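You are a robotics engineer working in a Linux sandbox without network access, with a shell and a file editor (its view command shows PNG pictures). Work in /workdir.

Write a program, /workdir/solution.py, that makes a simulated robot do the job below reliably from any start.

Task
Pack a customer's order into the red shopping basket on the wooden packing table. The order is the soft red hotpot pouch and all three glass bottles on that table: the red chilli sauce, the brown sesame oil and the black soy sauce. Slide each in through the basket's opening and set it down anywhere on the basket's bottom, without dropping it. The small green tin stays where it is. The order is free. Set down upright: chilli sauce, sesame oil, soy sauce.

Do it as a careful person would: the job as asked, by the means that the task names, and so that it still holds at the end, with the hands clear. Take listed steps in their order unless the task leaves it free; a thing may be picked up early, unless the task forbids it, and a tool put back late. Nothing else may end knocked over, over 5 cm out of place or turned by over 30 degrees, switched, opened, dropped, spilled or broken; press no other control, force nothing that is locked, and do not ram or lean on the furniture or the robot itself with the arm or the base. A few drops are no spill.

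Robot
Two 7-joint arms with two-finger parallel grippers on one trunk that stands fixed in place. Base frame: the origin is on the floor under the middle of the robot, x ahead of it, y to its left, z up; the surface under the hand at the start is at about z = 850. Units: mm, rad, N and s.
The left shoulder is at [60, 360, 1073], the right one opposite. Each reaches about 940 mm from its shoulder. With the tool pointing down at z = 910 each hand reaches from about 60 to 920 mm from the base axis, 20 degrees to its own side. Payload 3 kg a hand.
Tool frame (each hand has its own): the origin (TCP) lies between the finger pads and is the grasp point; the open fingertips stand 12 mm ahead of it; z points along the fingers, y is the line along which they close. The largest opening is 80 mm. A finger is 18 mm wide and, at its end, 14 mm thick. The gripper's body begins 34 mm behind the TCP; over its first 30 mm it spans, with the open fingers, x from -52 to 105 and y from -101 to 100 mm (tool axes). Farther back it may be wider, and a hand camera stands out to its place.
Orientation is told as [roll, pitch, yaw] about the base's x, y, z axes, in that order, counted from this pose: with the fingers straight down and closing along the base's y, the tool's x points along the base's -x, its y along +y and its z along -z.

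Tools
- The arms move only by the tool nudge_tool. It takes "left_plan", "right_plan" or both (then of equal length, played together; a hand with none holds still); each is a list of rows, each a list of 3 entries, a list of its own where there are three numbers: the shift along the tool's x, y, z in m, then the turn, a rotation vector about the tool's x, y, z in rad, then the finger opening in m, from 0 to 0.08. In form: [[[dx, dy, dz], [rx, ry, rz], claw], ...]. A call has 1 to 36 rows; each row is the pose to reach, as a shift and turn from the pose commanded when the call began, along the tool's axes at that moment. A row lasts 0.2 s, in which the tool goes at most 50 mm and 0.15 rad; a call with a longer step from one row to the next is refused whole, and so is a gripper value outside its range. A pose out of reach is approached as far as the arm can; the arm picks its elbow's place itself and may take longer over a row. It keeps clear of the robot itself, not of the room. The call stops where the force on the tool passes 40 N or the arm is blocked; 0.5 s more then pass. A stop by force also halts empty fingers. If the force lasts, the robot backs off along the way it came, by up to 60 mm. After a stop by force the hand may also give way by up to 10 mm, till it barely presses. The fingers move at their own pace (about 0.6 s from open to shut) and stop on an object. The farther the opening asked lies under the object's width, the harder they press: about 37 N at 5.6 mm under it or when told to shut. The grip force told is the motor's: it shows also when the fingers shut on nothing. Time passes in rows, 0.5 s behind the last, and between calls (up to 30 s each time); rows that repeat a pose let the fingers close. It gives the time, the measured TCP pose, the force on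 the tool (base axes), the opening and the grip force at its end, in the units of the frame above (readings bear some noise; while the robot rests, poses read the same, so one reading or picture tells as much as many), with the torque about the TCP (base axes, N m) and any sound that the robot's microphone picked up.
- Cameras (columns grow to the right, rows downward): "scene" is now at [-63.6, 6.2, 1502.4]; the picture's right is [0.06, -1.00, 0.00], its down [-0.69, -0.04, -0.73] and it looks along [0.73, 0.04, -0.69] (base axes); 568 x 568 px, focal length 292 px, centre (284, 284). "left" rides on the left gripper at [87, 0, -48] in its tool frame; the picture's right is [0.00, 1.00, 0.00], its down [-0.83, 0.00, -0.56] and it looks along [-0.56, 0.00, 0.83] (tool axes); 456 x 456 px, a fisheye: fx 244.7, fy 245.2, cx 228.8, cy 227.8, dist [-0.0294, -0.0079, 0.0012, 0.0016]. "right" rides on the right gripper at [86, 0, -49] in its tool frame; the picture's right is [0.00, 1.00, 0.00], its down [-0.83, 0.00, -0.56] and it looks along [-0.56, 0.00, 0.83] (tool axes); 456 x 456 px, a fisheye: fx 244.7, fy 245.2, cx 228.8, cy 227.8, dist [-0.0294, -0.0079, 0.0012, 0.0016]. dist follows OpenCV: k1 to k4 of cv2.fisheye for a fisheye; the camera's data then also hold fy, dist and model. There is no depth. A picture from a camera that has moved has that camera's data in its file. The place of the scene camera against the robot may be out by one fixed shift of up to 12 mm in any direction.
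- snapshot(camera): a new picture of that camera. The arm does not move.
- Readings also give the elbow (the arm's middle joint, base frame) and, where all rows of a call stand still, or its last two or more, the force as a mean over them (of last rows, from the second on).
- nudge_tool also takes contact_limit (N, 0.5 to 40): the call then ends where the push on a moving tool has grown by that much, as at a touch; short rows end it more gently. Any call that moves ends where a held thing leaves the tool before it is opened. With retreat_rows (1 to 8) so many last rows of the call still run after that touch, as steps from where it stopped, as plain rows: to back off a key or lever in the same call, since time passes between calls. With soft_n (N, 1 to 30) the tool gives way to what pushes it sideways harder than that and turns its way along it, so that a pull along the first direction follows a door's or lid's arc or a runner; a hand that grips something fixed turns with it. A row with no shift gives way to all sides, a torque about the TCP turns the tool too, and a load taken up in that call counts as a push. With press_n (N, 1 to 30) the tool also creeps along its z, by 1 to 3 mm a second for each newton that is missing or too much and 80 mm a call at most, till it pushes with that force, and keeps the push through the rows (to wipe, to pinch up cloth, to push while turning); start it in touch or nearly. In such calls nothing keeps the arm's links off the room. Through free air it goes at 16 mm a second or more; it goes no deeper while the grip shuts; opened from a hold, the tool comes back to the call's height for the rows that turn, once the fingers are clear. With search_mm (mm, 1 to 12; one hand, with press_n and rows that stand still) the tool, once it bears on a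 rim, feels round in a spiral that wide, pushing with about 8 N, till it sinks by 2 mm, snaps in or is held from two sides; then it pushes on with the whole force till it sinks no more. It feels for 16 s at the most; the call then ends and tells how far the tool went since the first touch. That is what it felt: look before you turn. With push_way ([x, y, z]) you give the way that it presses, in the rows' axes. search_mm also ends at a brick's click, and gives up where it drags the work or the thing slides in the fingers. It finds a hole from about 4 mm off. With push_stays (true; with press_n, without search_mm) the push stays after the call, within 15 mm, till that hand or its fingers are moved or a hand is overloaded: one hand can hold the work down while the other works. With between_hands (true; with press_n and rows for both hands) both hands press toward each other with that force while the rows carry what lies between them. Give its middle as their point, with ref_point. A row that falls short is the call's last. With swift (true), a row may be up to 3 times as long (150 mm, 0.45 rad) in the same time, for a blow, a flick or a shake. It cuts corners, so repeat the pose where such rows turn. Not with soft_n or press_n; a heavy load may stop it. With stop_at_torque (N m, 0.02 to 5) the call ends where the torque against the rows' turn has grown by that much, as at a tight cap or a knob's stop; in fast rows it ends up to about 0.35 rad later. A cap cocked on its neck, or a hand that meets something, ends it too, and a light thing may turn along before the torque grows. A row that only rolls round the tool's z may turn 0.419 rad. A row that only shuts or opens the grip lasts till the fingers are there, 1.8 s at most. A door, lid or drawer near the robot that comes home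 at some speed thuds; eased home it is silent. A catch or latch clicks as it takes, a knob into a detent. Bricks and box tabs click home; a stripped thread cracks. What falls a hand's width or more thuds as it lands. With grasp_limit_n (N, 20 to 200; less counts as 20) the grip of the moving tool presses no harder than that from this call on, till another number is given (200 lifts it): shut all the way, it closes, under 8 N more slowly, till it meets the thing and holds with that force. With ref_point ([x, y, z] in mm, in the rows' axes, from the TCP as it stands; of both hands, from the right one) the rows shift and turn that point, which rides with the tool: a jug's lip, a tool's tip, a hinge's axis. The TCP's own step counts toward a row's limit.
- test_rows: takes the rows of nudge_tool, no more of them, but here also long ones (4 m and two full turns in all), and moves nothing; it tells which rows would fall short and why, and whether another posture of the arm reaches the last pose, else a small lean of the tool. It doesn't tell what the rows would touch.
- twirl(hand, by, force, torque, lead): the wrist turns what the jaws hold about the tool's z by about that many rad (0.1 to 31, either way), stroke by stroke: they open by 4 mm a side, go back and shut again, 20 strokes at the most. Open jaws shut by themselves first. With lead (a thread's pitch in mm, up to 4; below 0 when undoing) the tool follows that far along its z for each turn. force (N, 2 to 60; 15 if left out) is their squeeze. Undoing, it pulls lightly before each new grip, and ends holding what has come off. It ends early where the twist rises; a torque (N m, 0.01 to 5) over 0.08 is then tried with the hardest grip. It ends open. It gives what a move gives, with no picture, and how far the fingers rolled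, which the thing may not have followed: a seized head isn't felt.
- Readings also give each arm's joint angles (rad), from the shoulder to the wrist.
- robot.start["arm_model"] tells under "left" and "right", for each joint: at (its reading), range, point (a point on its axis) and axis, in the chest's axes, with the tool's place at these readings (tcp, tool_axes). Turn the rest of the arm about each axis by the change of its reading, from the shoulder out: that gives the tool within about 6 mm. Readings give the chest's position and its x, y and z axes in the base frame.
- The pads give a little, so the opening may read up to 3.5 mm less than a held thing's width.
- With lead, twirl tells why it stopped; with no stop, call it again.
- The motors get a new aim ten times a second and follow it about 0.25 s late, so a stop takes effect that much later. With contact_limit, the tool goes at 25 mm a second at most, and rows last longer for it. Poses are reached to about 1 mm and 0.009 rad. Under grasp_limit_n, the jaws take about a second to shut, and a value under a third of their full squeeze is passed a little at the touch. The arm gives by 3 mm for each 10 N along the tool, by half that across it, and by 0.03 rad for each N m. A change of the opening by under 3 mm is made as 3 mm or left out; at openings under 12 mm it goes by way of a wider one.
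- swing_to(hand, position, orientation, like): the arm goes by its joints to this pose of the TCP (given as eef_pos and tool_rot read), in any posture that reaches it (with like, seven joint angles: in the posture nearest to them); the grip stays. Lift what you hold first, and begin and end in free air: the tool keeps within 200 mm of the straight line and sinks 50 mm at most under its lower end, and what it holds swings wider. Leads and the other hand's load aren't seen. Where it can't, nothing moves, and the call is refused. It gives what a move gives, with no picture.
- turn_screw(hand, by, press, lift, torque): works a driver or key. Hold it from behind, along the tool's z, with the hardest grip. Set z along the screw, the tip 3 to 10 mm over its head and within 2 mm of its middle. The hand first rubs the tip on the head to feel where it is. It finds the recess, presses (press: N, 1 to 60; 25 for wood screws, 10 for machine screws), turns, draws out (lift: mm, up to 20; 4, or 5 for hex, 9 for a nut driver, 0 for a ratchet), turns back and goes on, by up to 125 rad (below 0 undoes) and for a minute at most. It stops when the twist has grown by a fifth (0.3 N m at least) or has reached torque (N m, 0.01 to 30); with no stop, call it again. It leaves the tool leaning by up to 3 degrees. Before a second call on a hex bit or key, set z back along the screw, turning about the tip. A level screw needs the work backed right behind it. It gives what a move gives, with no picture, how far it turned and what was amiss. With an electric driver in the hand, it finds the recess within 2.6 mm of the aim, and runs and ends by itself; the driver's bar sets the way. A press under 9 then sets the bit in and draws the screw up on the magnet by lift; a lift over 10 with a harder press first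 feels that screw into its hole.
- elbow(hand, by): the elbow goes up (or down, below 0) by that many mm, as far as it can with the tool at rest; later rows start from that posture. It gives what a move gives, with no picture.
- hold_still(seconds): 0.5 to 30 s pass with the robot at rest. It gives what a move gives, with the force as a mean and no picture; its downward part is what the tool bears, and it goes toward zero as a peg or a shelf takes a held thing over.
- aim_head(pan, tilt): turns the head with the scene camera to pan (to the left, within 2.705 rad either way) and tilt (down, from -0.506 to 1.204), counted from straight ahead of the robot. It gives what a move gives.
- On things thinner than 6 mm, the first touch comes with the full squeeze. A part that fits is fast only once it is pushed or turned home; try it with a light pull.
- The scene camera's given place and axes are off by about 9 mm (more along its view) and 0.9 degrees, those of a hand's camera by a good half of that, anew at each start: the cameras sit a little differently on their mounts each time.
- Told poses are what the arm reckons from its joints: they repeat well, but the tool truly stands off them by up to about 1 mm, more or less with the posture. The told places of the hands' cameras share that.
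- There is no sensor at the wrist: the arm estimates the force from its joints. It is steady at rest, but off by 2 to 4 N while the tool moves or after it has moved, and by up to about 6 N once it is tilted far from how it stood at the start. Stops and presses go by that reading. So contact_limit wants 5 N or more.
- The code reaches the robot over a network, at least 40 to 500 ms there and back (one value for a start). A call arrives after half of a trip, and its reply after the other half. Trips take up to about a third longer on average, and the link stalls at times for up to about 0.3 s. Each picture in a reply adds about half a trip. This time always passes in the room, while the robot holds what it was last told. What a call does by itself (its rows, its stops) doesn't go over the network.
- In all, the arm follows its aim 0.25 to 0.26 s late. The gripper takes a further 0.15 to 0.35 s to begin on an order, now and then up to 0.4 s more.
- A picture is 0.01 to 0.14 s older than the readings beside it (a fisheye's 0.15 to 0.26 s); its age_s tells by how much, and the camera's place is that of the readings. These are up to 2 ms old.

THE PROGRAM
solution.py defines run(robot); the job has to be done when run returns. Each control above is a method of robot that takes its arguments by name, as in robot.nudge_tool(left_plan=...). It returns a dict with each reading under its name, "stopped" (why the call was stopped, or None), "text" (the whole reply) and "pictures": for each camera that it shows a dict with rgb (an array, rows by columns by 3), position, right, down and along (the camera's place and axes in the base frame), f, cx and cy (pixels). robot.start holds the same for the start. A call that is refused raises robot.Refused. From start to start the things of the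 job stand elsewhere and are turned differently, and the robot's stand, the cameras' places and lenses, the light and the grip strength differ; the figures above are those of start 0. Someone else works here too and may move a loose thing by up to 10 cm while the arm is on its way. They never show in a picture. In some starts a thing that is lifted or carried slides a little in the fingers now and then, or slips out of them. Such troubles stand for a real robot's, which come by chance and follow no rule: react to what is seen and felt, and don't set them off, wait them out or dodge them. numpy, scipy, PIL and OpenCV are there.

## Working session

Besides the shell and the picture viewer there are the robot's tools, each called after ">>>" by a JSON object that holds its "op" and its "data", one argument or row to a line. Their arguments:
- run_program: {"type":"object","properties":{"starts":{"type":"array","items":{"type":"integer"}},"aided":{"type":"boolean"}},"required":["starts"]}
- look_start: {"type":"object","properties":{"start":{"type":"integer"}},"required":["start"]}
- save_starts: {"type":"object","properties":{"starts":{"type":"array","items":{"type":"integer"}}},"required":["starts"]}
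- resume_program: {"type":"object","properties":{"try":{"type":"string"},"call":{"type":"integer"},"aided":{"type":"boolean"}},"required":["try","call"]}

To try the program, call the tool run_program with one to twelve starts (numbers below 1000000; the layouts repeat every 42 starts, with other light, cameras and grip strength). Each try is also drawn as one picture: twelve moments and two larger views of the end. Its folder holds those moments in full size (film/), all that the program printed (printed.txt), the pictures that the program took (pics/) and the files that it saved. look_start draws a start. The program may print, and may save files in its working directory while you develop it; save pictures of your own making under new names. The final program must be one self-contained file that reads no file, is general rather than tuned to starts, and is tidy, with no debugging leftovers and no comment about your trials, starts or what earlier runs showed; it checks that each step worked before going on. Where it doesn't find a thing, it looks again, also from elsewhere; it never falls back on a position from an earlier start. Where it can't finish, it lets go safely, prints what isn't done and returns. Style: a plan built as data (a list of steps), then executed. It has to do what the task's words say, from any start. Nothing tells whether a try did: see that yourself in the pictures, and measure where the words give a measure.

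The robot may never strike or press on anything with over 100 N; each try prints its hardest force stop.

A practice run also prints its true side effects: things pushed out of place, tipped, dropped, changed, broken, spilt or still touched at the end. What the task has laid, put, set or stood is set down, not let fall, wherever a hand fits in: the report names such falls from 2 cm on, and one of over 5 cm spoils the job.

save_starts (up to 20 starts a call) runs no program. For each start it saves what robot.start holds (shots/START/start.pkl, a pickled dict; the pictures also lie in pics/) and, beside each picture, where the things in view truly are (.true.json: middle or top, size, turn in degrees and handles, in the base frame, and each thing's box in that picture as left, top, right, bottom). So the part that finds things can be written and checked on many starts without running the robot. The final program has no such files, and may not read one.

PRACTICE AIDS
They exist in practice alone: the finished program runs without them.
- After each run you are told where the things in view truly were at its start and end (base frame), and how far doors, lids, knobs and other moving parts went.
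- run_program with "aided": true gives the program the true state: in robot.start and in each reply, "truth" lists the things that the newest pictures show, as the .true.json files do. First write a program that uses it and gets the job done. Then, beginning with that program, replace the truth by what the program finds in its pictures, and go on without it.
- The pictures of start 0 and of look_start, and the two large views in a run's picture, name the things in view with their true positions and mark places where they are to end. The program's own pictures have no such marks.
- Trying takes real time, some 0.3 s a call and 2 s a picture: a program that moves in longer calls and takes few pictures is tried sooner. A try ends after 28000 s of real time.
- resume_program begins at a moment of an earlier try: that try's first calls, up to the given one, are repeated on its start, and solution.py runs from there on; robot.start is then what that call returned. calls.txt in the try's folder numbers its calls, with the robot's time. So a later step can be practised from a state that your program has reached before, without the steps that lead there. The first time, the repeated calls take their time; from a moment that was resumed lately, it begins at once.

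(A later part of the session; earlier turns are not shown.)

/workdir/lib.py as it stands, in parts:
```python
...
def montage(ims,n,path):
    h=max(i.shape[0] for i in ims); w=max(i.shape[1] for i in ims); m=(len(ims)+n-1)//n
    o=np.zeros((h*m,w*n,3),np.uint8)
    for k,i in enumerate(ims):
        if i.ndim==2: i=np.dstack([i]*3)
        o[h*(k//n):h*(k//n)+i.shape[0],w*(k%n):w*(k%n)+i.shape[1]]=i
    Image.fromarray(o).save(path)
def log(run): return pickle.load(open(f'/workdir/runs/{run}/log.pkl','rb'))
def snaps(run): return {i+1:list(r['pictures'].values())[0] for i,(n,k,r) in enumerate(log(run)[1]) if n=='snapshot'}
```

```bash
cd /workdir && cat src/b_see.py src/c_plan.py
```

```text
# ------------------------------------------------------------------ the hand cameras

class View:
    """A picture of a hand camera. Its mount (turn and shift, in its own axes) corrects its told place."""

    def __init__(self, hand, picture, mount):
        self.hand, self.picture, self.mount = hand, picture, mount
        self.rgb = np.ascontiguousarray(picture["rgb"])
        self.focal = np.array([picture["f"], picture["fy"]])
        self.centre = np.array([picture["cx"], picture["cy"]])

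    def frame(self, mount=None):
        """The camera's position, and its axes as columns."""
        mount = self.mount if mount is None else mount
        axes = np.transpose([self.picture[key] for key in ("right", "down", "along")])
        return self.picture["position"] + axes @ mount[3:], axes @ Rotation.from_rotvec(mount[:3]).as_matrix()

    def stretch(self, angle):
        return 1 + angle ** 2 * np.polyval(np.flip(self.picture["dist"]), angle ** 2)

    def pixels(self, points):
        position, axes = self.frame()
        local = (points - position) @ axes
        aside = np.hypot(local[..., 0], local[..., 1]) + 1e-9
        angle = np.minimum(np.arctan2(aside, local[..., 2]), 1.5)
        return self.centre + self.focal * local[..., :2] * (angle * self.stretch(angle) / aside)[..., None]

    def bearings(self, pixels):
        """The directions of pixels in the camera's own axes."""
        flat = (pixels - self.centre) / self.focal
        radius = angle = np.linalg.norm(flat, axis=-1, keepdims=True) + 1e-9
        for _ in range(5):
            angle = radius / self.stretch(angle)
        return np.concatenate([flat * np.sin(angle) / radius, np.cos(angle)], axis=-1)

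    def on_level(self, pixels, z):
        position, axes = self.frame()
        rays = self.bearings(pixels) @ axes.T
        return position + rays * (z - position[2]) / rays[..., 2:]

    def sample(self, image, points):
        """The image's values where points (at least two axes of them) are seen."""
        pixels = self.pixels(points).astype(np.float32)
        values = cv2.remap(image, pixels.reshape(len(pixels), -1, 2), None, cv2.INTER_LINEAR)
        return values.reshape(points.shape[:-1] + image.shape[2:])

    @property
    def free(self):
        """The pixels that show the room and not the hand or the lens's border."""
        rows, columns = np.indices(self.rgb.shape[:2])
        aside, down = np.abs(columns - self.centre[0]), rows - self.centre[1]
        body = down > 162 - 0.0011 * aside ** 2
        fingers = (down > 45) & (aside > 72) & (aside < 95 + 0.95 * down)
        return (~body & ~fingers & (np.hypot(aside, down) < 245)).astype(np.uint8)


def features(view):
    """Bearings and descriptors of marks in the picture, as they look from straight above."""
    position, _ = view.frame()
    points = np.stack(np.meshgrid(np.arange(-520, 520, 2.0), np.arange(520, -520, -2.0), [-520.0]), -1)[:, :, 0]
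    points = points + position + (120, 0, 0)
    grey = cv2.createCLAHE(2.0, (6, 6)).apply(view.sample(view.rgb[..., 1].copy(), points))
    mask = cv2.erode(view.sample(view.free, points), np.ones((9, 9)))
    marks, descriptors = cv2.SIFT_create(1500, contrastThreshold=0.015, enable_precise_upscale=True
                                         ).detectAndCompute(grey, mask)
    spots = np.array([mark.pt for mark in marks])
    places = points[0, 0] + np.c_[2 * spots[:, 0], -2 * spots[:, 1], np.zeros(len(spots))]
    return view.bearings(view.pixels(places)), descriptors


def calibrate(views):
    """Correct the hand cameras' mounts so that rays to the same mark meet."""
    marks, pairs = [features(view) for view in views], []
    for i, j in itertools.combinations(range(len(views)), 2):
        matches = [(a.queryIdx, a.trainIdx) for a, b in cv2.BFMatcher().knnMatch(marks[i][1], marks[j][1], 2)
                   if a.distance < 0.75 * b.distance]
        if matches:
            first, second = np.transpose(matches)
            pairs.append((i, j, marks[i][0][first], marks[j][0][second]))

    def misses(values):
        mounts = dict(zip(SIDES, values.reshape(2, 6) * MOUNT_SPREAD))
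        frames, angles = [view.frame(mounts[view.hand]) for view in views], []
        for i, j, first, second in pairs:
            base, first, second = frames[j][0] - frames[i][0], first @ frames[i][1].T, second @ frames[j][1].T
            across = np.cross(base, first), np.cross(base, second)
            angles.append(np.sum(across[0] * second, axis=1) / np.linalg.norm(np.hstack(across), axis=1))
        return np.concatenate(angles)

    values = np.zeros(12)
    for gate in (0.04, 0.012, 0.005, 0.004):
        kept = np.abs(misses(values)) < gate
        values = least_squares(lambda v: np.r_[misses(v)[kept] * 3 / gate, 0.5 * v], values, loss="soft_l1").x
    for view in views:
        view.mount[:] = dict(zip(SIDES, values.reshape(2, 6) * MOUNT_SPREAD))[view.hand]
    return int(kept.sum())


MOUNT_SPREAD = np.array([0.007, 0.007, 0.007, 3.5, 3.5, 3.5])


# ------------------------------------------------------------------ planning

LEANS = np.radians([5, 20, 28, 36, 44, 51, 57])
HEADINGS = np.radians([0, 15, -15, 30, -30, 48, -48])
ROLLS = np.radians([0, 18, 33, 46])
HOVER = 16.0                # a thing is lifted this far before it moves sideways
TRIP_COST = 2.0
HOPELESS = 60.0             # the cost of leaving a thing unpacked
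BOTTLE_SLOTS = [(u, v) for u in (-120, -40, 40, 120) for v in (-56, 56)]
POUCH_SLOTS = ([(u, 0, np.pi / 2) for u in (-112, 112)] + [(u, v, 0) for u in (-80, 80) for v in (-47, 47)]
               + [(s * 92, 0, a * np.pi / 4) for s in (-1, 1) for a in (-1, 1)])


@dataclass(frozen=True)
class Trip:
    """One step of the plan: a hand takes a thing and sets it down as goal."""
    hand: str
    thing: Thing
    goal: Thing
    way_out: np.ndarray     # vias from the grip on the thing up to carrying height
    way_in: np.ndarray      # the same from the grip on the goal


def risk(margin):
    """The cost of passing something with this much room."""
    return 10 * np.exp(np.clip(-margin / 4, -20, 20))


def lifted(pose, load):
    return shifted(pose, dz=HOVER + load.sag)


def backed_off(pose):
    """The pose from which the open hand looks at a thing, clear of its top."""
    pose = pose.copy()
    pose[..., :2] -= 40 * attitude(pose)[..., :2, 2]
    pose[..., 2] = CLEAR_Z
    return pose


def grips(arm, thing):
    """Poses that grip a thing, and the cost of each. The pouch's soft top lets the hand roll aside."""
    bearing = arm.bearing(thing.x, thing.y)
    if thing.name == "pouch":
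        askew = half_turn(thing.yaw - bearing)
        turns = [turn for turn in (askew, askew - np.pi * np.sign(askew)) if abs(turn) < 2.3]
        angles = [(turn, lean, -np.sign(turn) * roll) for turn in turns for lean in LEANS for roll in ROLLS
                  if np.cos(lean) * np.cos(roll) > 0.5]
        weights = (0.1, 3.0, 4.0)
    else:
        angles, weights = [(turn, lean, 0) for turn in HEADINGS for lean in LEANS[1:]], (0.2, 0.7, 0)
    place = (thing.x, thing.y, thing.foot + thing.kind.grip_height, bearing, 0, 0)
    return np.c_[np.zeros((len(angles), 3)), angles] + place, (np.array(angles) - (0, 0.5, 0)) ** 2 @ weights


def ways_up(shelf, pose, load):
    """Paths from a grip out from under the shelf and up to carrying height."""
    centres, radii = hand_spheres(pose, load)
    overhang = (centres[:, 0] + radii)[centres[:, 2] > pose[2] - 20].max() - shelf
    if load.half_lengths[-1]:
        overhang = max(overhang, pose[0] + load.half_lengths[-1] * abs(np.cos(pose[3])) - shelf - 10)
    ways = set()
    for room, aside, rise in itertools.product((7, 22), (0, 0.5, -0.5, 1.2, -1.2), (0, 90)):
        back = max(overhang + room, 0)
        ways.add((back, aside * back, rise if back else 0))
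    return [[pose, lifted(pose, load), shifted(lifted(pose, load), -back, aside, rise),
             shifted(pose, -back, aside, CARRY_Z - pose[2])] for back, aside, rise in sorted(ways)]


class Visits:
    """The ways in which one arm can fetch a thing from a place or bring it there, with their costs."""

    def __init__(self, arm, furniture, thing):
        poses, costs = grips(arm, thing)
        probes = np.stack([poses, backed_off(poses)], axis=1)
        joints = arm.posture(poses)
        margins = arm.margins(furniture, joints, probes)[0].min(axis=1)
        ways = [(k, way) for k in np.flatnonzero(margins > 0)
                for way in ways_up(furniture.shelf, poses[k], thing.kind)]
        self.costs, self.hindrance = np.zeros(0), lru_cache(None)(self.hindrance)
        if not ways:
            return
        index, ways = map(np.array, zip(*ways))
        path = subdivide(ways, 35, 0.15)
        margins = np.minimum(margins[index], arm.margins(furniture, joints[index], path, thing.kind)[0].min(axis=1))
        good = margins > -4
        self.ways, self.costs = ways[good], (risk(margins) + costs[index])[good]
        self.leans = np.abs(self.ways[:, 0, 4, None] - LEANS).argmin(axis=1)
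        swept = []
        for centres, radii in (hand_spheres(path[good], thing.kind), hand_spheres(probes[index][good])):
            low = np.nonzero(centres[..., 2] - radii < CLEAR_Z)
            swept.append((low[0], centres[low], radii[low[2]]))
        self.owners, self.centres, self.radii = map(np.concatenate, zip(*swept))

    def hindrance(self, other):
        """What another thing adds to the cost of each way."""
        near = np.abs(self.centres[:, :2] - other.xy).max(axis=1) < 140
        margins = np.full(len(self.costs), 80.0)
        np.minimum.at(margins, self.owners[near], other.distance(self.centres[near]) - self.radii[near])
        return risk(margins)

    def cheapest(self, others):
        """For each lean the least cost among the other things, and the number of that way."""
        table = np.full((len(LEANS), len(self.costs) + 1), np.inf)
        if len(self.costs):
            table[self.leans, np.arange(len(self.costs))] = self.costs + sum(map(self.hindrance, others))
        return table.min(axis=1), table.argmin(axis=1)


class Planner:
    """Finds the order, the hands and the places that pack the things with the least risk."""

    def __init__(self, arms, scene):
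        self.arms, self.furniture = arms, replace(scene, things=())
        self.visits, self.plan = lru_cache(None)(self.visits), lru_cache(None)(self.plan)

    def visits(self, hand, thing):
        if thing.name == "soy sauce":
            return self.visits(hand, replace(thing, name="chilli sauce"))
        return Visits(self.arms[hand], self.furniture, thing)

    def trip(self, thing, goal, others):
        """The cheapest trip from thing to goal among the other things, and its cost."""
        best = np.inf, None
        for hand in SIDES:
            pick, place = self.visits(hand, thing), self.visits(hand, goal)
            (pick_costs, pick_ways), (place_costs, place_ways) = pick.cheapest(others), place.cheapest(others)
            costs = TRIP_COST + pick_costs + place_costs
            lean = costs.argmin()
            if costs[lean] < best[0]:
                best = costs[lean], Trip(hand, thing, goal, pick.ways[pick_ways[lean]], place.ways[place_ways[lean]])
        return best

    def slots(self, name, others):
        """The free places for a thing in the basket."""
        basket = self.furniture.basket
        places = POUCH_SLOTS if name == "pouch" else [(u, v, 0) for u, v in BOTTLE_SLOTS]
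        slots = [Thing(name, *basket.place(u, v), basket.yaw + turn, True) for u, v, turn in places]
        return [slot for slot in slots if all(gap(slot, other) > 6 for other in others)]

    def spots(self, name, others):
        """Free places on the table, in front of the shelf, where one hand can leave a thing for the other."""
        spots = [Thing(name, self.furniture.shelf - back, y) for back in (130, 240) for y in (-30, 70, 170, 270)]
        return [spot for spot in spots if all(gap(spot, other) > 35 for other in others + (self.furniture.basket,))]

    def routes(self, thing, others):
        """For each slot the cheapest list of trips that brings the thing there, with its cost."""
        stages = sorted(((*self.trip(thing, spot, others), spot) for spot in self.spots(thing.name, others)),
                        key=lambda stage: stage[0] + 0.002 * stage[2].y)[:3]
        for slot in self.slots(thing.name, others):
            cost, trip = self.trip(thing, slot, others)
            best = cost, [trip]
            for first_cost, first, spot in stages:
                if first_cost + TRIP_COST < best[0]:
                    cost, trip = self.trip(spot, slot, others)
                    if first_cost + cost < best[0]:
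                        best = first_cost + cost, [first, trip]
            yield best

    def plan(self, scene):
        """The cheapest list of trips that packs what is waiting, with its cost."""
        best = HOPELESS * len(scene.waiting), []
        for thing in scene.waiting:
            for cost, trips in self.routes(thing, scene.without(thing.name).things):
                if cost < min(best[0], HOPELESS):
                    rest_cost, rest = self.plan(scene.having(trips[-1].goal))
                    if cost + rest_cost < best[0]:
                        best = cost + rest_cost, trips + rest
        return best


@lru_cache(None)
def gap(thing, other):
    """The room between a standing thing and another body."""
    centres, radii = hand_spheres(np.array([thing.x, thing.y, thing.foot + thing.kind.grip_height, thing.yaw, 0, 0]),
                                  thing.kind)
    count = len(body_spheres(thing.kind))
    room = (other.distance(centres[-count:]) - radii[-count:]).min()
    return -room if isinstance(other, Basket) and other.outside(thing.xy, RIM_HALF) < 0 else room


def roomiest(arm, scene, joints, vias, load=None):
    """Shift the inner vias of a path until it has the most room. Gives the path and its least margin."""
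    random, vias = np.random.default_rng(0), np.array(vias)
    inner, lowest = np.arange(1, len(vias) - 1), min(vias[0, 2], vias[-1, 2])
    scale = np.array([1, 1, 1, 0.005, 0 if load else 0.004, 0])
    for spread in (40, 30, 20, 20, 12, 12, 8, 5):
        paths = np.tile(vias, (1 + 10 * len(inner), 1, 1))
        shifts = spread * scale * random.normal(size=(len(paths) - 1, 6)) * (random.random((len(paths) - 1, 6)) < 0.6)
        paths[np.arange(1, len(paths)), np.repeat(inner, 10)] += shifts
        paths[..., 2] = np.maximum(paths[..., 2], lowest)
        margins, _ = arm.margins(scene, joints, subdivide(paths, 22, 0.1), load)
        legs = np.diff(paths, axis=1) * (1, 1, 1, 150, 150, 150)
        costs = (risk(margins) + 0.2 * risk(margins / 3)).sum(axis=1) + 0.002 * np.linalg.norm(legs, axis=2).sum(axis=1)
        vias, margin = paths[costs.argmin()], margins[costs.argmin()].min()
    return vias, margin


def way_home(hand, shelf, pose):
    """A first guess at vias that lead the empty hand from a pose out from under the shelf and home."""
    centres, radii = hand_spheres(pose)
    knee = shifted(pose, dx=min(shelf - 25 - (centres[:, 0] + radii).max(), 0))
    top = np.r_[knee[:2], max(knee[2], 1290), knee[3:]]
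    return np.array([pose, knee, top, shifted((top + home(hand)) / 2, dx=-20), home(hand)])
```

```bash
cd /workdir && cat src/d_act.py src/x_aided.py src/dev_log.py lib.py ts.py t4.py tp.py
```

```text
# ------------------------------------------------------------------ moving

class Surprise(Exception):
    """The room is not as the plan assumed."""


class Hand:
    """One arm of the robot: its last readings and the pose that it was last told."""

    def __init__(self, robot, name):
        self.robot, self.name, self.reply = robot, name, robot.start
        self.arm = Arm(name, robot.start["arm_model"][name], np.array(robot.start["chest position"]))
        self.mount, self.opening = np.zeros(6), 80.0
        self.pose = self.measured()

    def reading(self, key):
        return np.array(self.reply[f"{self.name}_{key}"], float)

    def measured(self):
        axes = Rotation.from_euler("xyz", self.reading("tool_rot")).as_matrix() @ FINGERS_DOWN
        return np.r_[self.reading("eef_pos"), np.arctan2(axes[0, 1], -axes[1, 1]),
                     np.arctan2(axes[2, 0], -axes[2, 2]), np.arcsin(-axes[2, 1])]

    @property
    def joints(self):
        return self.reading("joint angles")

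    def send(self, poses, **options):
        """Play poses as rows. Tells why the call was stopped, or None."""
        axes = attitude(self.pose)
        shifts = (poses[:, :3] - self.pose[:3]) @ axes / 1000
        turns = Rotation.from_matrix(axes.T @ attitude(poses)).as_rotvec()
        rows = [[shift.tolist(), turn.tolist(), self.opening / 1000] for shift, turn in zip(shifts, turns)]
        self.reply = self.robot.nudge_tool(**{f"{self.name}_plan": rows}, **options)
        self.pose, stopped = poses[-1], self.reply["stopped"]
        if stopped or np.linalg.norm(self.reading("eef_pos") - self.pose[:3]) > 8:
            self.pose = self.measured()
            return stopped or "short of its aim"
        return None

    def move(self, vias, pace=30.0):
        """Go through the vias, easing in and out of each leg. pace is the mean length of a row."""
        for via in vias:
            first, leg = self.pose, via - self.pose
            length = max(np.linalg.norm(leg[:3]), 340 * np.abs(leg[3:]).sum())
            if length < 0.5:
                continue
            count = int(max(length / pace + 1, np.sqrt(length) * (0.4 if self.opening else 1.0), 2))
            poses = first + leg * (1 - np.cos(np.linspace(0, np.pi, count + 1)[1:, None])) / 2
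            for part in np.array_split(poses, (count + 35) // 36):
                stopped = self.send(part)
                if stopped:
                    raise Surprise(f"the {self.name} arm was stopped: {stopped}")

    def set_fingers(self, opening):
        self.opening = opening
        self.send(np.tile(self.pose, (5, 1)))

    def swing_home(self):
        """Take up the home posture, from free air in front of the shelf."""
        pose = home(self.name)
        orientation = Rotation.from_matrix(attitude(pose) @ FINGERS_DOWN.T).as_euler("xyz")
        self.reply = self.robot.swing_to(hand=self.name, position=pose[:3].tolist(), orientation=orientation.tolist(),
                                         like=self.arm.home_joints.tolist())
        self.pose = pose

    def look(self):
        return View(self.name, self.robot.snapshot(camera=self.name)["pictures"][self.name], self.mount)

NAMES={'chilli sauce':'chilli sauce bottle','soy sauce':'soy sauce bottle','sesame oil':'sesame oil bottle','pouch':'hotpot base pouch','tin':'mint tin'}
def pyaw(robot):
    t=robot.truth[NAMES['pouch']]
    return np.radians(t['yaw']) if 'yaw' in t else PY[0]
PY=[0.]
LOOKS=((610,440,1280,15,52),(460,240,1372,10,30),(610,130,1270,-15,52),(560,-40,1372,-30,33))
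def true_scene(robot):
    th=robot.truth; b=th['shopping basket']; basket=Basket(*b['centre'][:2],np.radians(b['yaw']))
    back=[t['centre'][0] for n,t in th.items() if 'carton' in n and t['centre'][2]>1400][0]+130
    things=[Thing(n,*th[t]['centre'][:2],pyaw(robot) if n=='pouch' else 0.,bool(basket.outside(np.array(th[t]['centre']),FLOOR_HALF)<0)) for n,t in NAMES.items()]
    if any(th[t].get('tilt',0)>12 for t in NAMES.values()): raise RuntimeError('tipped')
    return Scene(back,basket,tuple(things))
def same(a,b): return all(np.linalg.norm(t.xy-b.get(t.name).xy)<(20 if t.name=='pouch' else 9) for t in a.things) and np.hypot(a.basket.x-b.basket.x,a.basket.y-b.basket.y)<5
def go(hand,scene,vias,load=None):
    vias,m=roomiest(hand.arm,scene,hand.joints,vias,load)
    out('path margin %.1f'%m,hand.arm.margins(scene,hand.joints,subdivide(vias[None],22,.1),load)[1])
    if m<0: raise RuntimeError('no room')
    if load: hand.move(vias[1:-2],22); hand.look(); hand.move(vias[-2:],22)
    else: hand.move(vias[1:],30)
def go_home(hand,scene):
    go(hand,scene,way_home(hand.name,scene.shelf,hand.pose))
    if np.abs(hand.joints-hand.arm.home_joints).max()>.15: hand.swing_home()
def run(robot):
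    hands={h:Hand(robot,h) for h in SIDES}
    for h in hands.values():
        p=h.pose; h.opening=OPENING; h.move([np.r_[p[0]-10,p[1],1270,p[3:]],np.r_[480,SIDES[h.name]*330,1330,p[3:]]])
    for h in hands.values(): h.look(); h.swing_home()
    for h in hands.values():
        h.look(); sg=SIDES[h.name]
        for x,y,z,a,t in LOOKS: h.move([np.array([x,sg*y,z,sg*np.radians(a),np.radians(t),0])]); h.look()
        h.move([home(h.name)])
        if np.abs(h.joints-h.arm.home_joints).max()>.15: h.swing_home()
    robot.snapshot(camera='scene')
    for attempt in range(4):
        scene=true_scene(robot)
        PY[0]=scene.get('pouch').yaw; cost,plan=Planner({n:h.arm for n,h in hands.items()},scene).plan(scene)
        try:
            for trip in plan:
                hand=hands[trip.hand]; grip,release=trip.way_out[0].copy(),trip.way_in[0]
                out('TRIP',trip.hand,trip.thing.name,grip,release)
                go(hand,scene,way_home(hand.name,scene.shelf,backed_off(grip))[::-1])
                hand.look(); now=true_scene(robot)
                if not same(scene,now): raise Surprise('moved')
                grip[:2]=now.get(trip.thing.name).xy
                hand.move([grip],12); hand.set_fingers(0); hand.move([lifted(grip,trip.thing.kind)],6)
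                go(hand,scene.without(trip.thing.name),[lifted(grip,trip.thing.kind),*trip.way_out[2:],(trip.way_out[3]+trip.way_in[3])/2,*trip.way_in[:0:-1]],trip.thing.kind)
                hand.send(subdivide(np.array([lifted(release,trip.thing.kind),shifted(release,dz=-8)]),3,1),contact_limit=5)
                hand.set_fingers(OPENING); hand.move([backed_off(release)],12); hand.look()
                scene=scene.having(trip.goal)
                if trip.goal.name=='pouch': PY[0]=trip.goal.yaw
                go_home(hand,scene)
            for h in hands.values(): h.look()
            return
        except Surprise as e:
            out('SURPRISE',e); print(e); hand.look(); robot.snapshot(camera='scene')
            hand.set_fingers(OPENING)
            if hand.pose[2]<CLEAR_Z: hand.move([backed_off(hand.pose)],12)
            go_home(hand,true_scene(robot)); robot.snapshot(camera='scene')


import pickle, time, traceback
def out(*a): print(*a, file=open('out.txt', 'a'))
np.set_printoptions(precision=2, suppress=True, linewidth=170)
class Logged:
    def __init__(s, robot): s.r, s.start, s.Refused, s.log, s.truth = robot, robot.start, robot.Refused, [], {}; s.n = 0; s.see(robot.start)
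    def see(s, r):
        tr = r.get('truth') or []
        if isinstance(tr, dict): tr = tr.get('things', [])
        for t in tr:
            o = s.truth.get(t['name'])
            if o and 'centre' in t and (np.linalg.norm(np.subtract(o['centre'], t['centre'])) > 1.5 or o.get('tilt') != t.get('tilt')): out('   T', t['name'][:10], t['centre'], t.get('yaw'), 'tilt', t.get('tilt'), t.get('top_z', ''))
            s.truth[t['name']] = t
    def __getattr__(s, name):
        def call(**kw):
            r = getattr(s.r, name)(**kw); s.n += 1
            s.log.append((name, kw, r))
            h = kw.get('hand') or ('left' if 'left_plan' in kw else 'right' if 'right_plan' in kw else None)
            if h and h + '_eef_pos' in r: out(s.n, name[:5], h[0], r[h + '_eef_pos'], 'F', r[h + '_force'], 'gap', r[h + '_finger_gap'], r[h + '_grasp_force'], 'q', np.array(r[h + '_joint angles']), r['clock'], r['stopped'] or '', *[l for l in r['text'].split('\n') if 'short' in l or 'sound' in l or 'heard' in l])
            else: out(s.n, name, kw)
            s.see(r)
            return r
        return call
    def save(s): pickle.dump((s.start, s.log), open('log.pkl', 'wb'))
_run = run
def run(robot):
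    r = Logged(robot)
    try: _run(r)
    except Exception: out(traceback.format_exc()); print(traceback.format_exc()[-600:])
    finally: r.save()
import json,pickle,glob,numpy as np,cv2
from PIL import Image
def truth(s):
    th={}
    for c in ['scene','left','right']:
        for t in json.load(open(f'/workdir/shots/{s}/pics/000_{c}.true.json'))['things']: th[t['name']]=t
    return th
def start(s): return pickle.load(open(f'/workdir/shots/{s}/start.pkl','rb'))
def loadpic(png):
    d=json.load(open(png[:-4]+'.json'))
    for k in ('position','right','down','along','dist'):
        if k in d: d[k]=np.array(d[k],float)
    d['rgb']=np.array(Image.open(png).convert('RGB'))
    return d
def proj(p,X):
    R=np.array([p['right'],p['down'],p['along']]); c=(np.asarray(X,float)-p['position'])@R.T
    if p.get('model')=='fisheye':
        r=np.hypot(c[...,0],c[...,1])+1e-9; t=np.arctan2(r,c[...,2]); k=p['dist']
        td=t*(1+k[0]*t**2+k[1]*t**4+k[2]*t**6+k[3]*t**8)
        return np.stack([p['cx']+p['f']*td*c[...,0]/r,p['cy']+p['fy']*td*c[...,1]/r],-1)
    return np.stack([p['cx']+p['f']*c[...,0]/c[...,2],p['cy']+p['f']*c[...,1]/c[...,2]],-1)
def ray(p,uv):
    uv=np.asarray(uv,float)
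    x=(uv[...,0]-p['cx'])/p['f']; y=(uv[...,1]-p['cy'])/p.get('fy',p['f'])
    R=np.array([p['right'],p['down'],p['along']])
    if p.get('model')=='fisheye':
        td=np.hypot(x,y)+1e-12; t=td.copy(); k=p['dist']
        for _ in range(8): t=td/(1+k[0]*t**2+k[1]*t**4+k[2]*t**6+k[3]*t**8)
        d=np.stack([np.sin(t)*x/td,np.sin(t)*y/td,np.cos(t)],-1)
    else:
        d=np.stack([x,y,np.ones_like(x)],-1); d/=np.linalg.norm(d,axis=-1,keepdims=True)
    return d@R
def onplane(p,uv,ax,val):
    d=ray(p,uv); t=(val-p['position'][ax])/d[...,ax]
    return p['position']+d*t[...,None]
def sample(p,X):
    uv=proj(p,X).astype(np.float32)
    return cv2.remap(p['rgb'],uv[...,0],uv[...,1],cv2.INTER_CUBIC)
def montage(ims,n,path):
    h=max(i.shape[0] for i in ims); w=max(i.shape[1] for i in ims); m=(len(ims)+n-1)//n
    o=np.zeros((h*m,w*n,3),np.uint8)
    for k,i in enumerate(ims):
        if i.ndim==2: i=np.dstack([i]*3)
        o[h*(k//n):h*(k//n)+i.shape[0],w*(k%n):w*(k%n)+i.shape[1]]=i
    Image.fromarray(o).save(path)
def log(run): return pickle.load(open(f'/workdir/runs/{run}/log.pkl','rb'))
def snaps(run): return {i+1:list(r['pictures'].values())[0] for i,(n,k,r) in enumerate(log(run)[1]) if n=='snapshot'}
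import sys,time,os
os.environ['OMP_NUM_THREADS']=os.environ['OPENBLAS_NUM_THREADS']='1'
from lib import truth,start,pickle,montage,glob,Image
exec(open('src/a_model.py').read()+open('src/b_see.py').read())
np.set_printoptions(precision=2,suppress=True,linewidth=170)
NAMES={'chilli sauce':'chilli sauce bottle','soy sauce':'soy sauce bottle','sesame oil':'sesame oil bottle','pouch':'hotpot base pouch','tin':'mint tin'}
def load7(s):
    st,l=pickle.load(open(f'runs/007_start{s}/log.pkl','rb')); M={h:np.zeros(6) for h in SIDES}
    return [View(h,r['pictures'][h],M[h]) for t,r in l if t=='snap' for h in r['pictures'] if h!='scene'],M
def grid(x,y,z,w,st):
    a=np.arange(w,-w-1e-6,-st); return np.stack(np.broadcast_arrays(x+a[:,None],y+a[None,:],z),-1)
from ts import *
cal=pickle.load(open('cal7.pkl','rb'))
def L(s):
    V,M=load7(s)
    for h in M: M[h][:]=cal[s][h]
    return V
def bgrid(b,z,st=1.,wu=250,wv=190):
    u,v=np.meshgrid(np.arange(-wu,wu+1e-6,st),np.arange(wv,-wv-1e-6,-st))
    x,y=b.place(u,v); return np.stack([x,y,np.full_like(x,z)],-1)
if __name__=='__main__':
    for s in range(30):
        th=truth(s); b=th.get('shopping basket')
        print(s,b and (b['centre'][:2],b['yaw']),*[(n[:3],[int(c) for c in th[t]['centre'][:2]])+((th[t]['yaw'],) if n=='pouch' else ()) for n,t in NAMES.items()])
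    ims=[]
    for s in (26,29):
        V=L(s); t=truth(s)['shopping basket']; b=Basket(*t['centre'][:2],np.radians(t['yaw']))
        d=[np.linalg.norm(v.frame()[0][:2]-(b.x,b.y)) for v in V]
        for k in np.argsort(d)[:3]:
            im=V[k].sample(V[k].rgb,bgrid(b,1080.)).copy()
            cv2.rectangle(im,(250-215,190-150),(250+215,190+150),(0,255,255),1); ims.append(im); print(V[k].frame()[0])
    montage(ims,3,'v/a.png')
import sys,time,os
os.environ['OMP_NUM_THREADS']=os.environ['OPENBLAS_NUM_THREADS']='1'
from lib import truth,start,pickle
exec(open('src/a_model.py').read()+open('src/c_plan.py').read())
np.set_printoptions(precision=2,suppress=True,linewidth=170)
NAMES={'chilli sauce':'chilli sauce bottle','soy sauce':'soy sauce bottle','sesame oil':'sesame oil bottle','pouch':'hotpot base pouch','tin':'mint tin'}
NEAR={2,3,8,10,13,14,15,16,17,18,19,22,23,24}
def scene_of(s):
    th=truth(s); b=th.get('shopping basket',{'centre':[690,0],'yaw':0})
    return Scene(980. if s in NEAR else 1030.,Basket(*b['centre'][:2],np.radians(b['yaw'])),tuple(Thing(n,*th[t]['centre'][:2],np.radians(th[t]['yaw']) if n=='pouch' else 0.) for n,t in NAMES.items()))
st=start(0)
arms={h:Arm(h,st['arm_model'][h],np.array(st['chest position'])) for h in SIDES}
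def show(plan): return ' | '.join('%s %s%s l%.0f h%.0f>%.0f r%.0f>%.0f (%.0f,%.0f)'%(t.hand[0].upper(),t.thing.name[:3],'' if t.goal.packed else '*',np.degrees(t.way_out[0,4]),np.degrees(t.way_out[0,3]),np.degrees(t.way_in[0,3]),np.degrees(t.way_out[0,5]),np.degrees(t.way_in[0,5]),t.goal.x,t.goal.y) for t in plan).replace(' r0>0','').replace(' r-0>-0','')
if __name__=='__main__':
  for s in map(int,sys.argv[1:]):
    sc=scene_of(s); t=time.time()
    c,plan=Planner(arms,sc).plan(sc)
    print(s,'cost %.1f'%c,'%.0fs'%(time.time()-t),show(plan),flush=True)
```

```bash
cd /workdir && cat > t8.py <<'EOF'
from lib import *
import sys
S=snaps(sys.argv[1]); ks=sorted(S); print(ks)
montage([S[k]['rgb'] for k in ks[:12]],4,'v/a.png')
montage([cv2.resize(S[k]['rgb'],(456,456)) for k in ks[12:28]],4,'v/b.png')
EOF
python3 t8.py 010_start8; python3 -c "
from lib import *
st,l=log('010_start8')
print(st.keys()); 
for t in st['truth']: print({k:v for k,v in t.items() if k not in ('box','corners')})
"
```

```text
[5, 7, 9, 11, 13, 15, 17, 19, 21, 23, 25, 27, 29, 33, 40, 46, 56, 64, 69, 77, 85, 91, 99, 106, 112, 122, 130, 136, 141, 142]
dict_keys(['stopped', 'text', 'clock', 'left_eef_pos', 'left_tool_rot', 'left_force', 'left_wrist_torque', 'left_finger_gap', 'left_grasp_force', 'left_joint angles', 'left_elbow', 'right_eef_pos', 'right_tool_rot', 'right_force', 'right_wrist_torque', 'right_finger_gap', 'right_grasp_force', 'right_joint angles', 'right_elbow', 'chest position', 'chest axes', 'head pan, tilt', 'truth', 'pictures', 'arm_model'])
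{'name': 'chilli sauce bottle', 'centre': [572.0, 112.0, 975.0], 'size': [62.0, 59.0, 250.0], 'yaw': -177.0, 'tilt': 0, 'foot_top_z': [850.0, 1100.0]}
{'name': 'basket', 'top': [703.0, -258.0, 854.0], 'size': [332.0, 202.0], 'yaw': -127.0}
{'name': 'sesame oil bottle', 'centre': [412.0, 177.0, 968.0], 'size': [56.0, 53.0, 235.0], 'yaw': 86.0, 'tilt': 0, 'foot_top_z': [850.0, 1085.0]}
{'name': 'hotpot base pouch', 'centre': [737.0, 200.0, 985.0], 'size': [155.0, 74.0, 270.0], 'yaw': 0.0, 'tilt': 0, 'foot_top_z': [850.0, 1120.0]}
{'name': 'soy sauce bottle', 'centre': [715.0, 325.0, 975.0], 'size': [64.0, 61.0, 250.0], 'yaw': 2.0, 'tilt': 0, 'foot_top_z': [850.0, 1100.0]}
{'name': 'shopping basket right handle', 'centre': [607.0, -388.0, 1084.0], 'handles': [[578.0, -425.0, 1084.0]], 'moves': 'turns', 'axis': [0.8, -0.6, 0.0], 'pivot': [679.0, -290.0, 1084.0], 'now': 90.0, 'shut_open': [90.0, -12.0]}
{'name': 'shopping basket', 'centre': [703.0, -258.0, 965.0], 'size': [430.0, 300.0, 230.0], 'yaw': -127.0, 'tilt': 0, 'foot_top_z': [850.0, 1080.0]}
{'name': 'shopping basket left handle', 'centre': [801.0, -129.0, 1084.0], 'handles': [[828.0, -91.0, 1084.0]], 'moves': 'turns', 'axis': [-0.8, 0.6, 0.0], 'pivot': [727.0, -226.0, 1084.0], 'now': 90.0, 'shut_open': [90.0, -12.0]}
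{'name': 'small dark soy carton', 'centre': [850.0, -200.0, 1470.0], 'size': [250.0, 200.0, 180.0], 'yaw': -91.0, 'tilt': 0, 'foot_top_z': [1380.0, 1560.0]}
{'name': 'small vinegar carton', 'centre': [850.0, 80.0, 1470.0], 'size': [250.0, 200.0, 180.0], 'yaw': -91.0, 'tilt': 0, 'foot_top_z': [1380.0, 1560.0]}
{'name': 'mint tin', 'centre': [557.0, 500.0, 883.0], 'size': [60.0, 57.0, 66.0], 'yaw': 0.0, 'tilt': 0, 'foot_top_z': [850.0, 916.0]}
```

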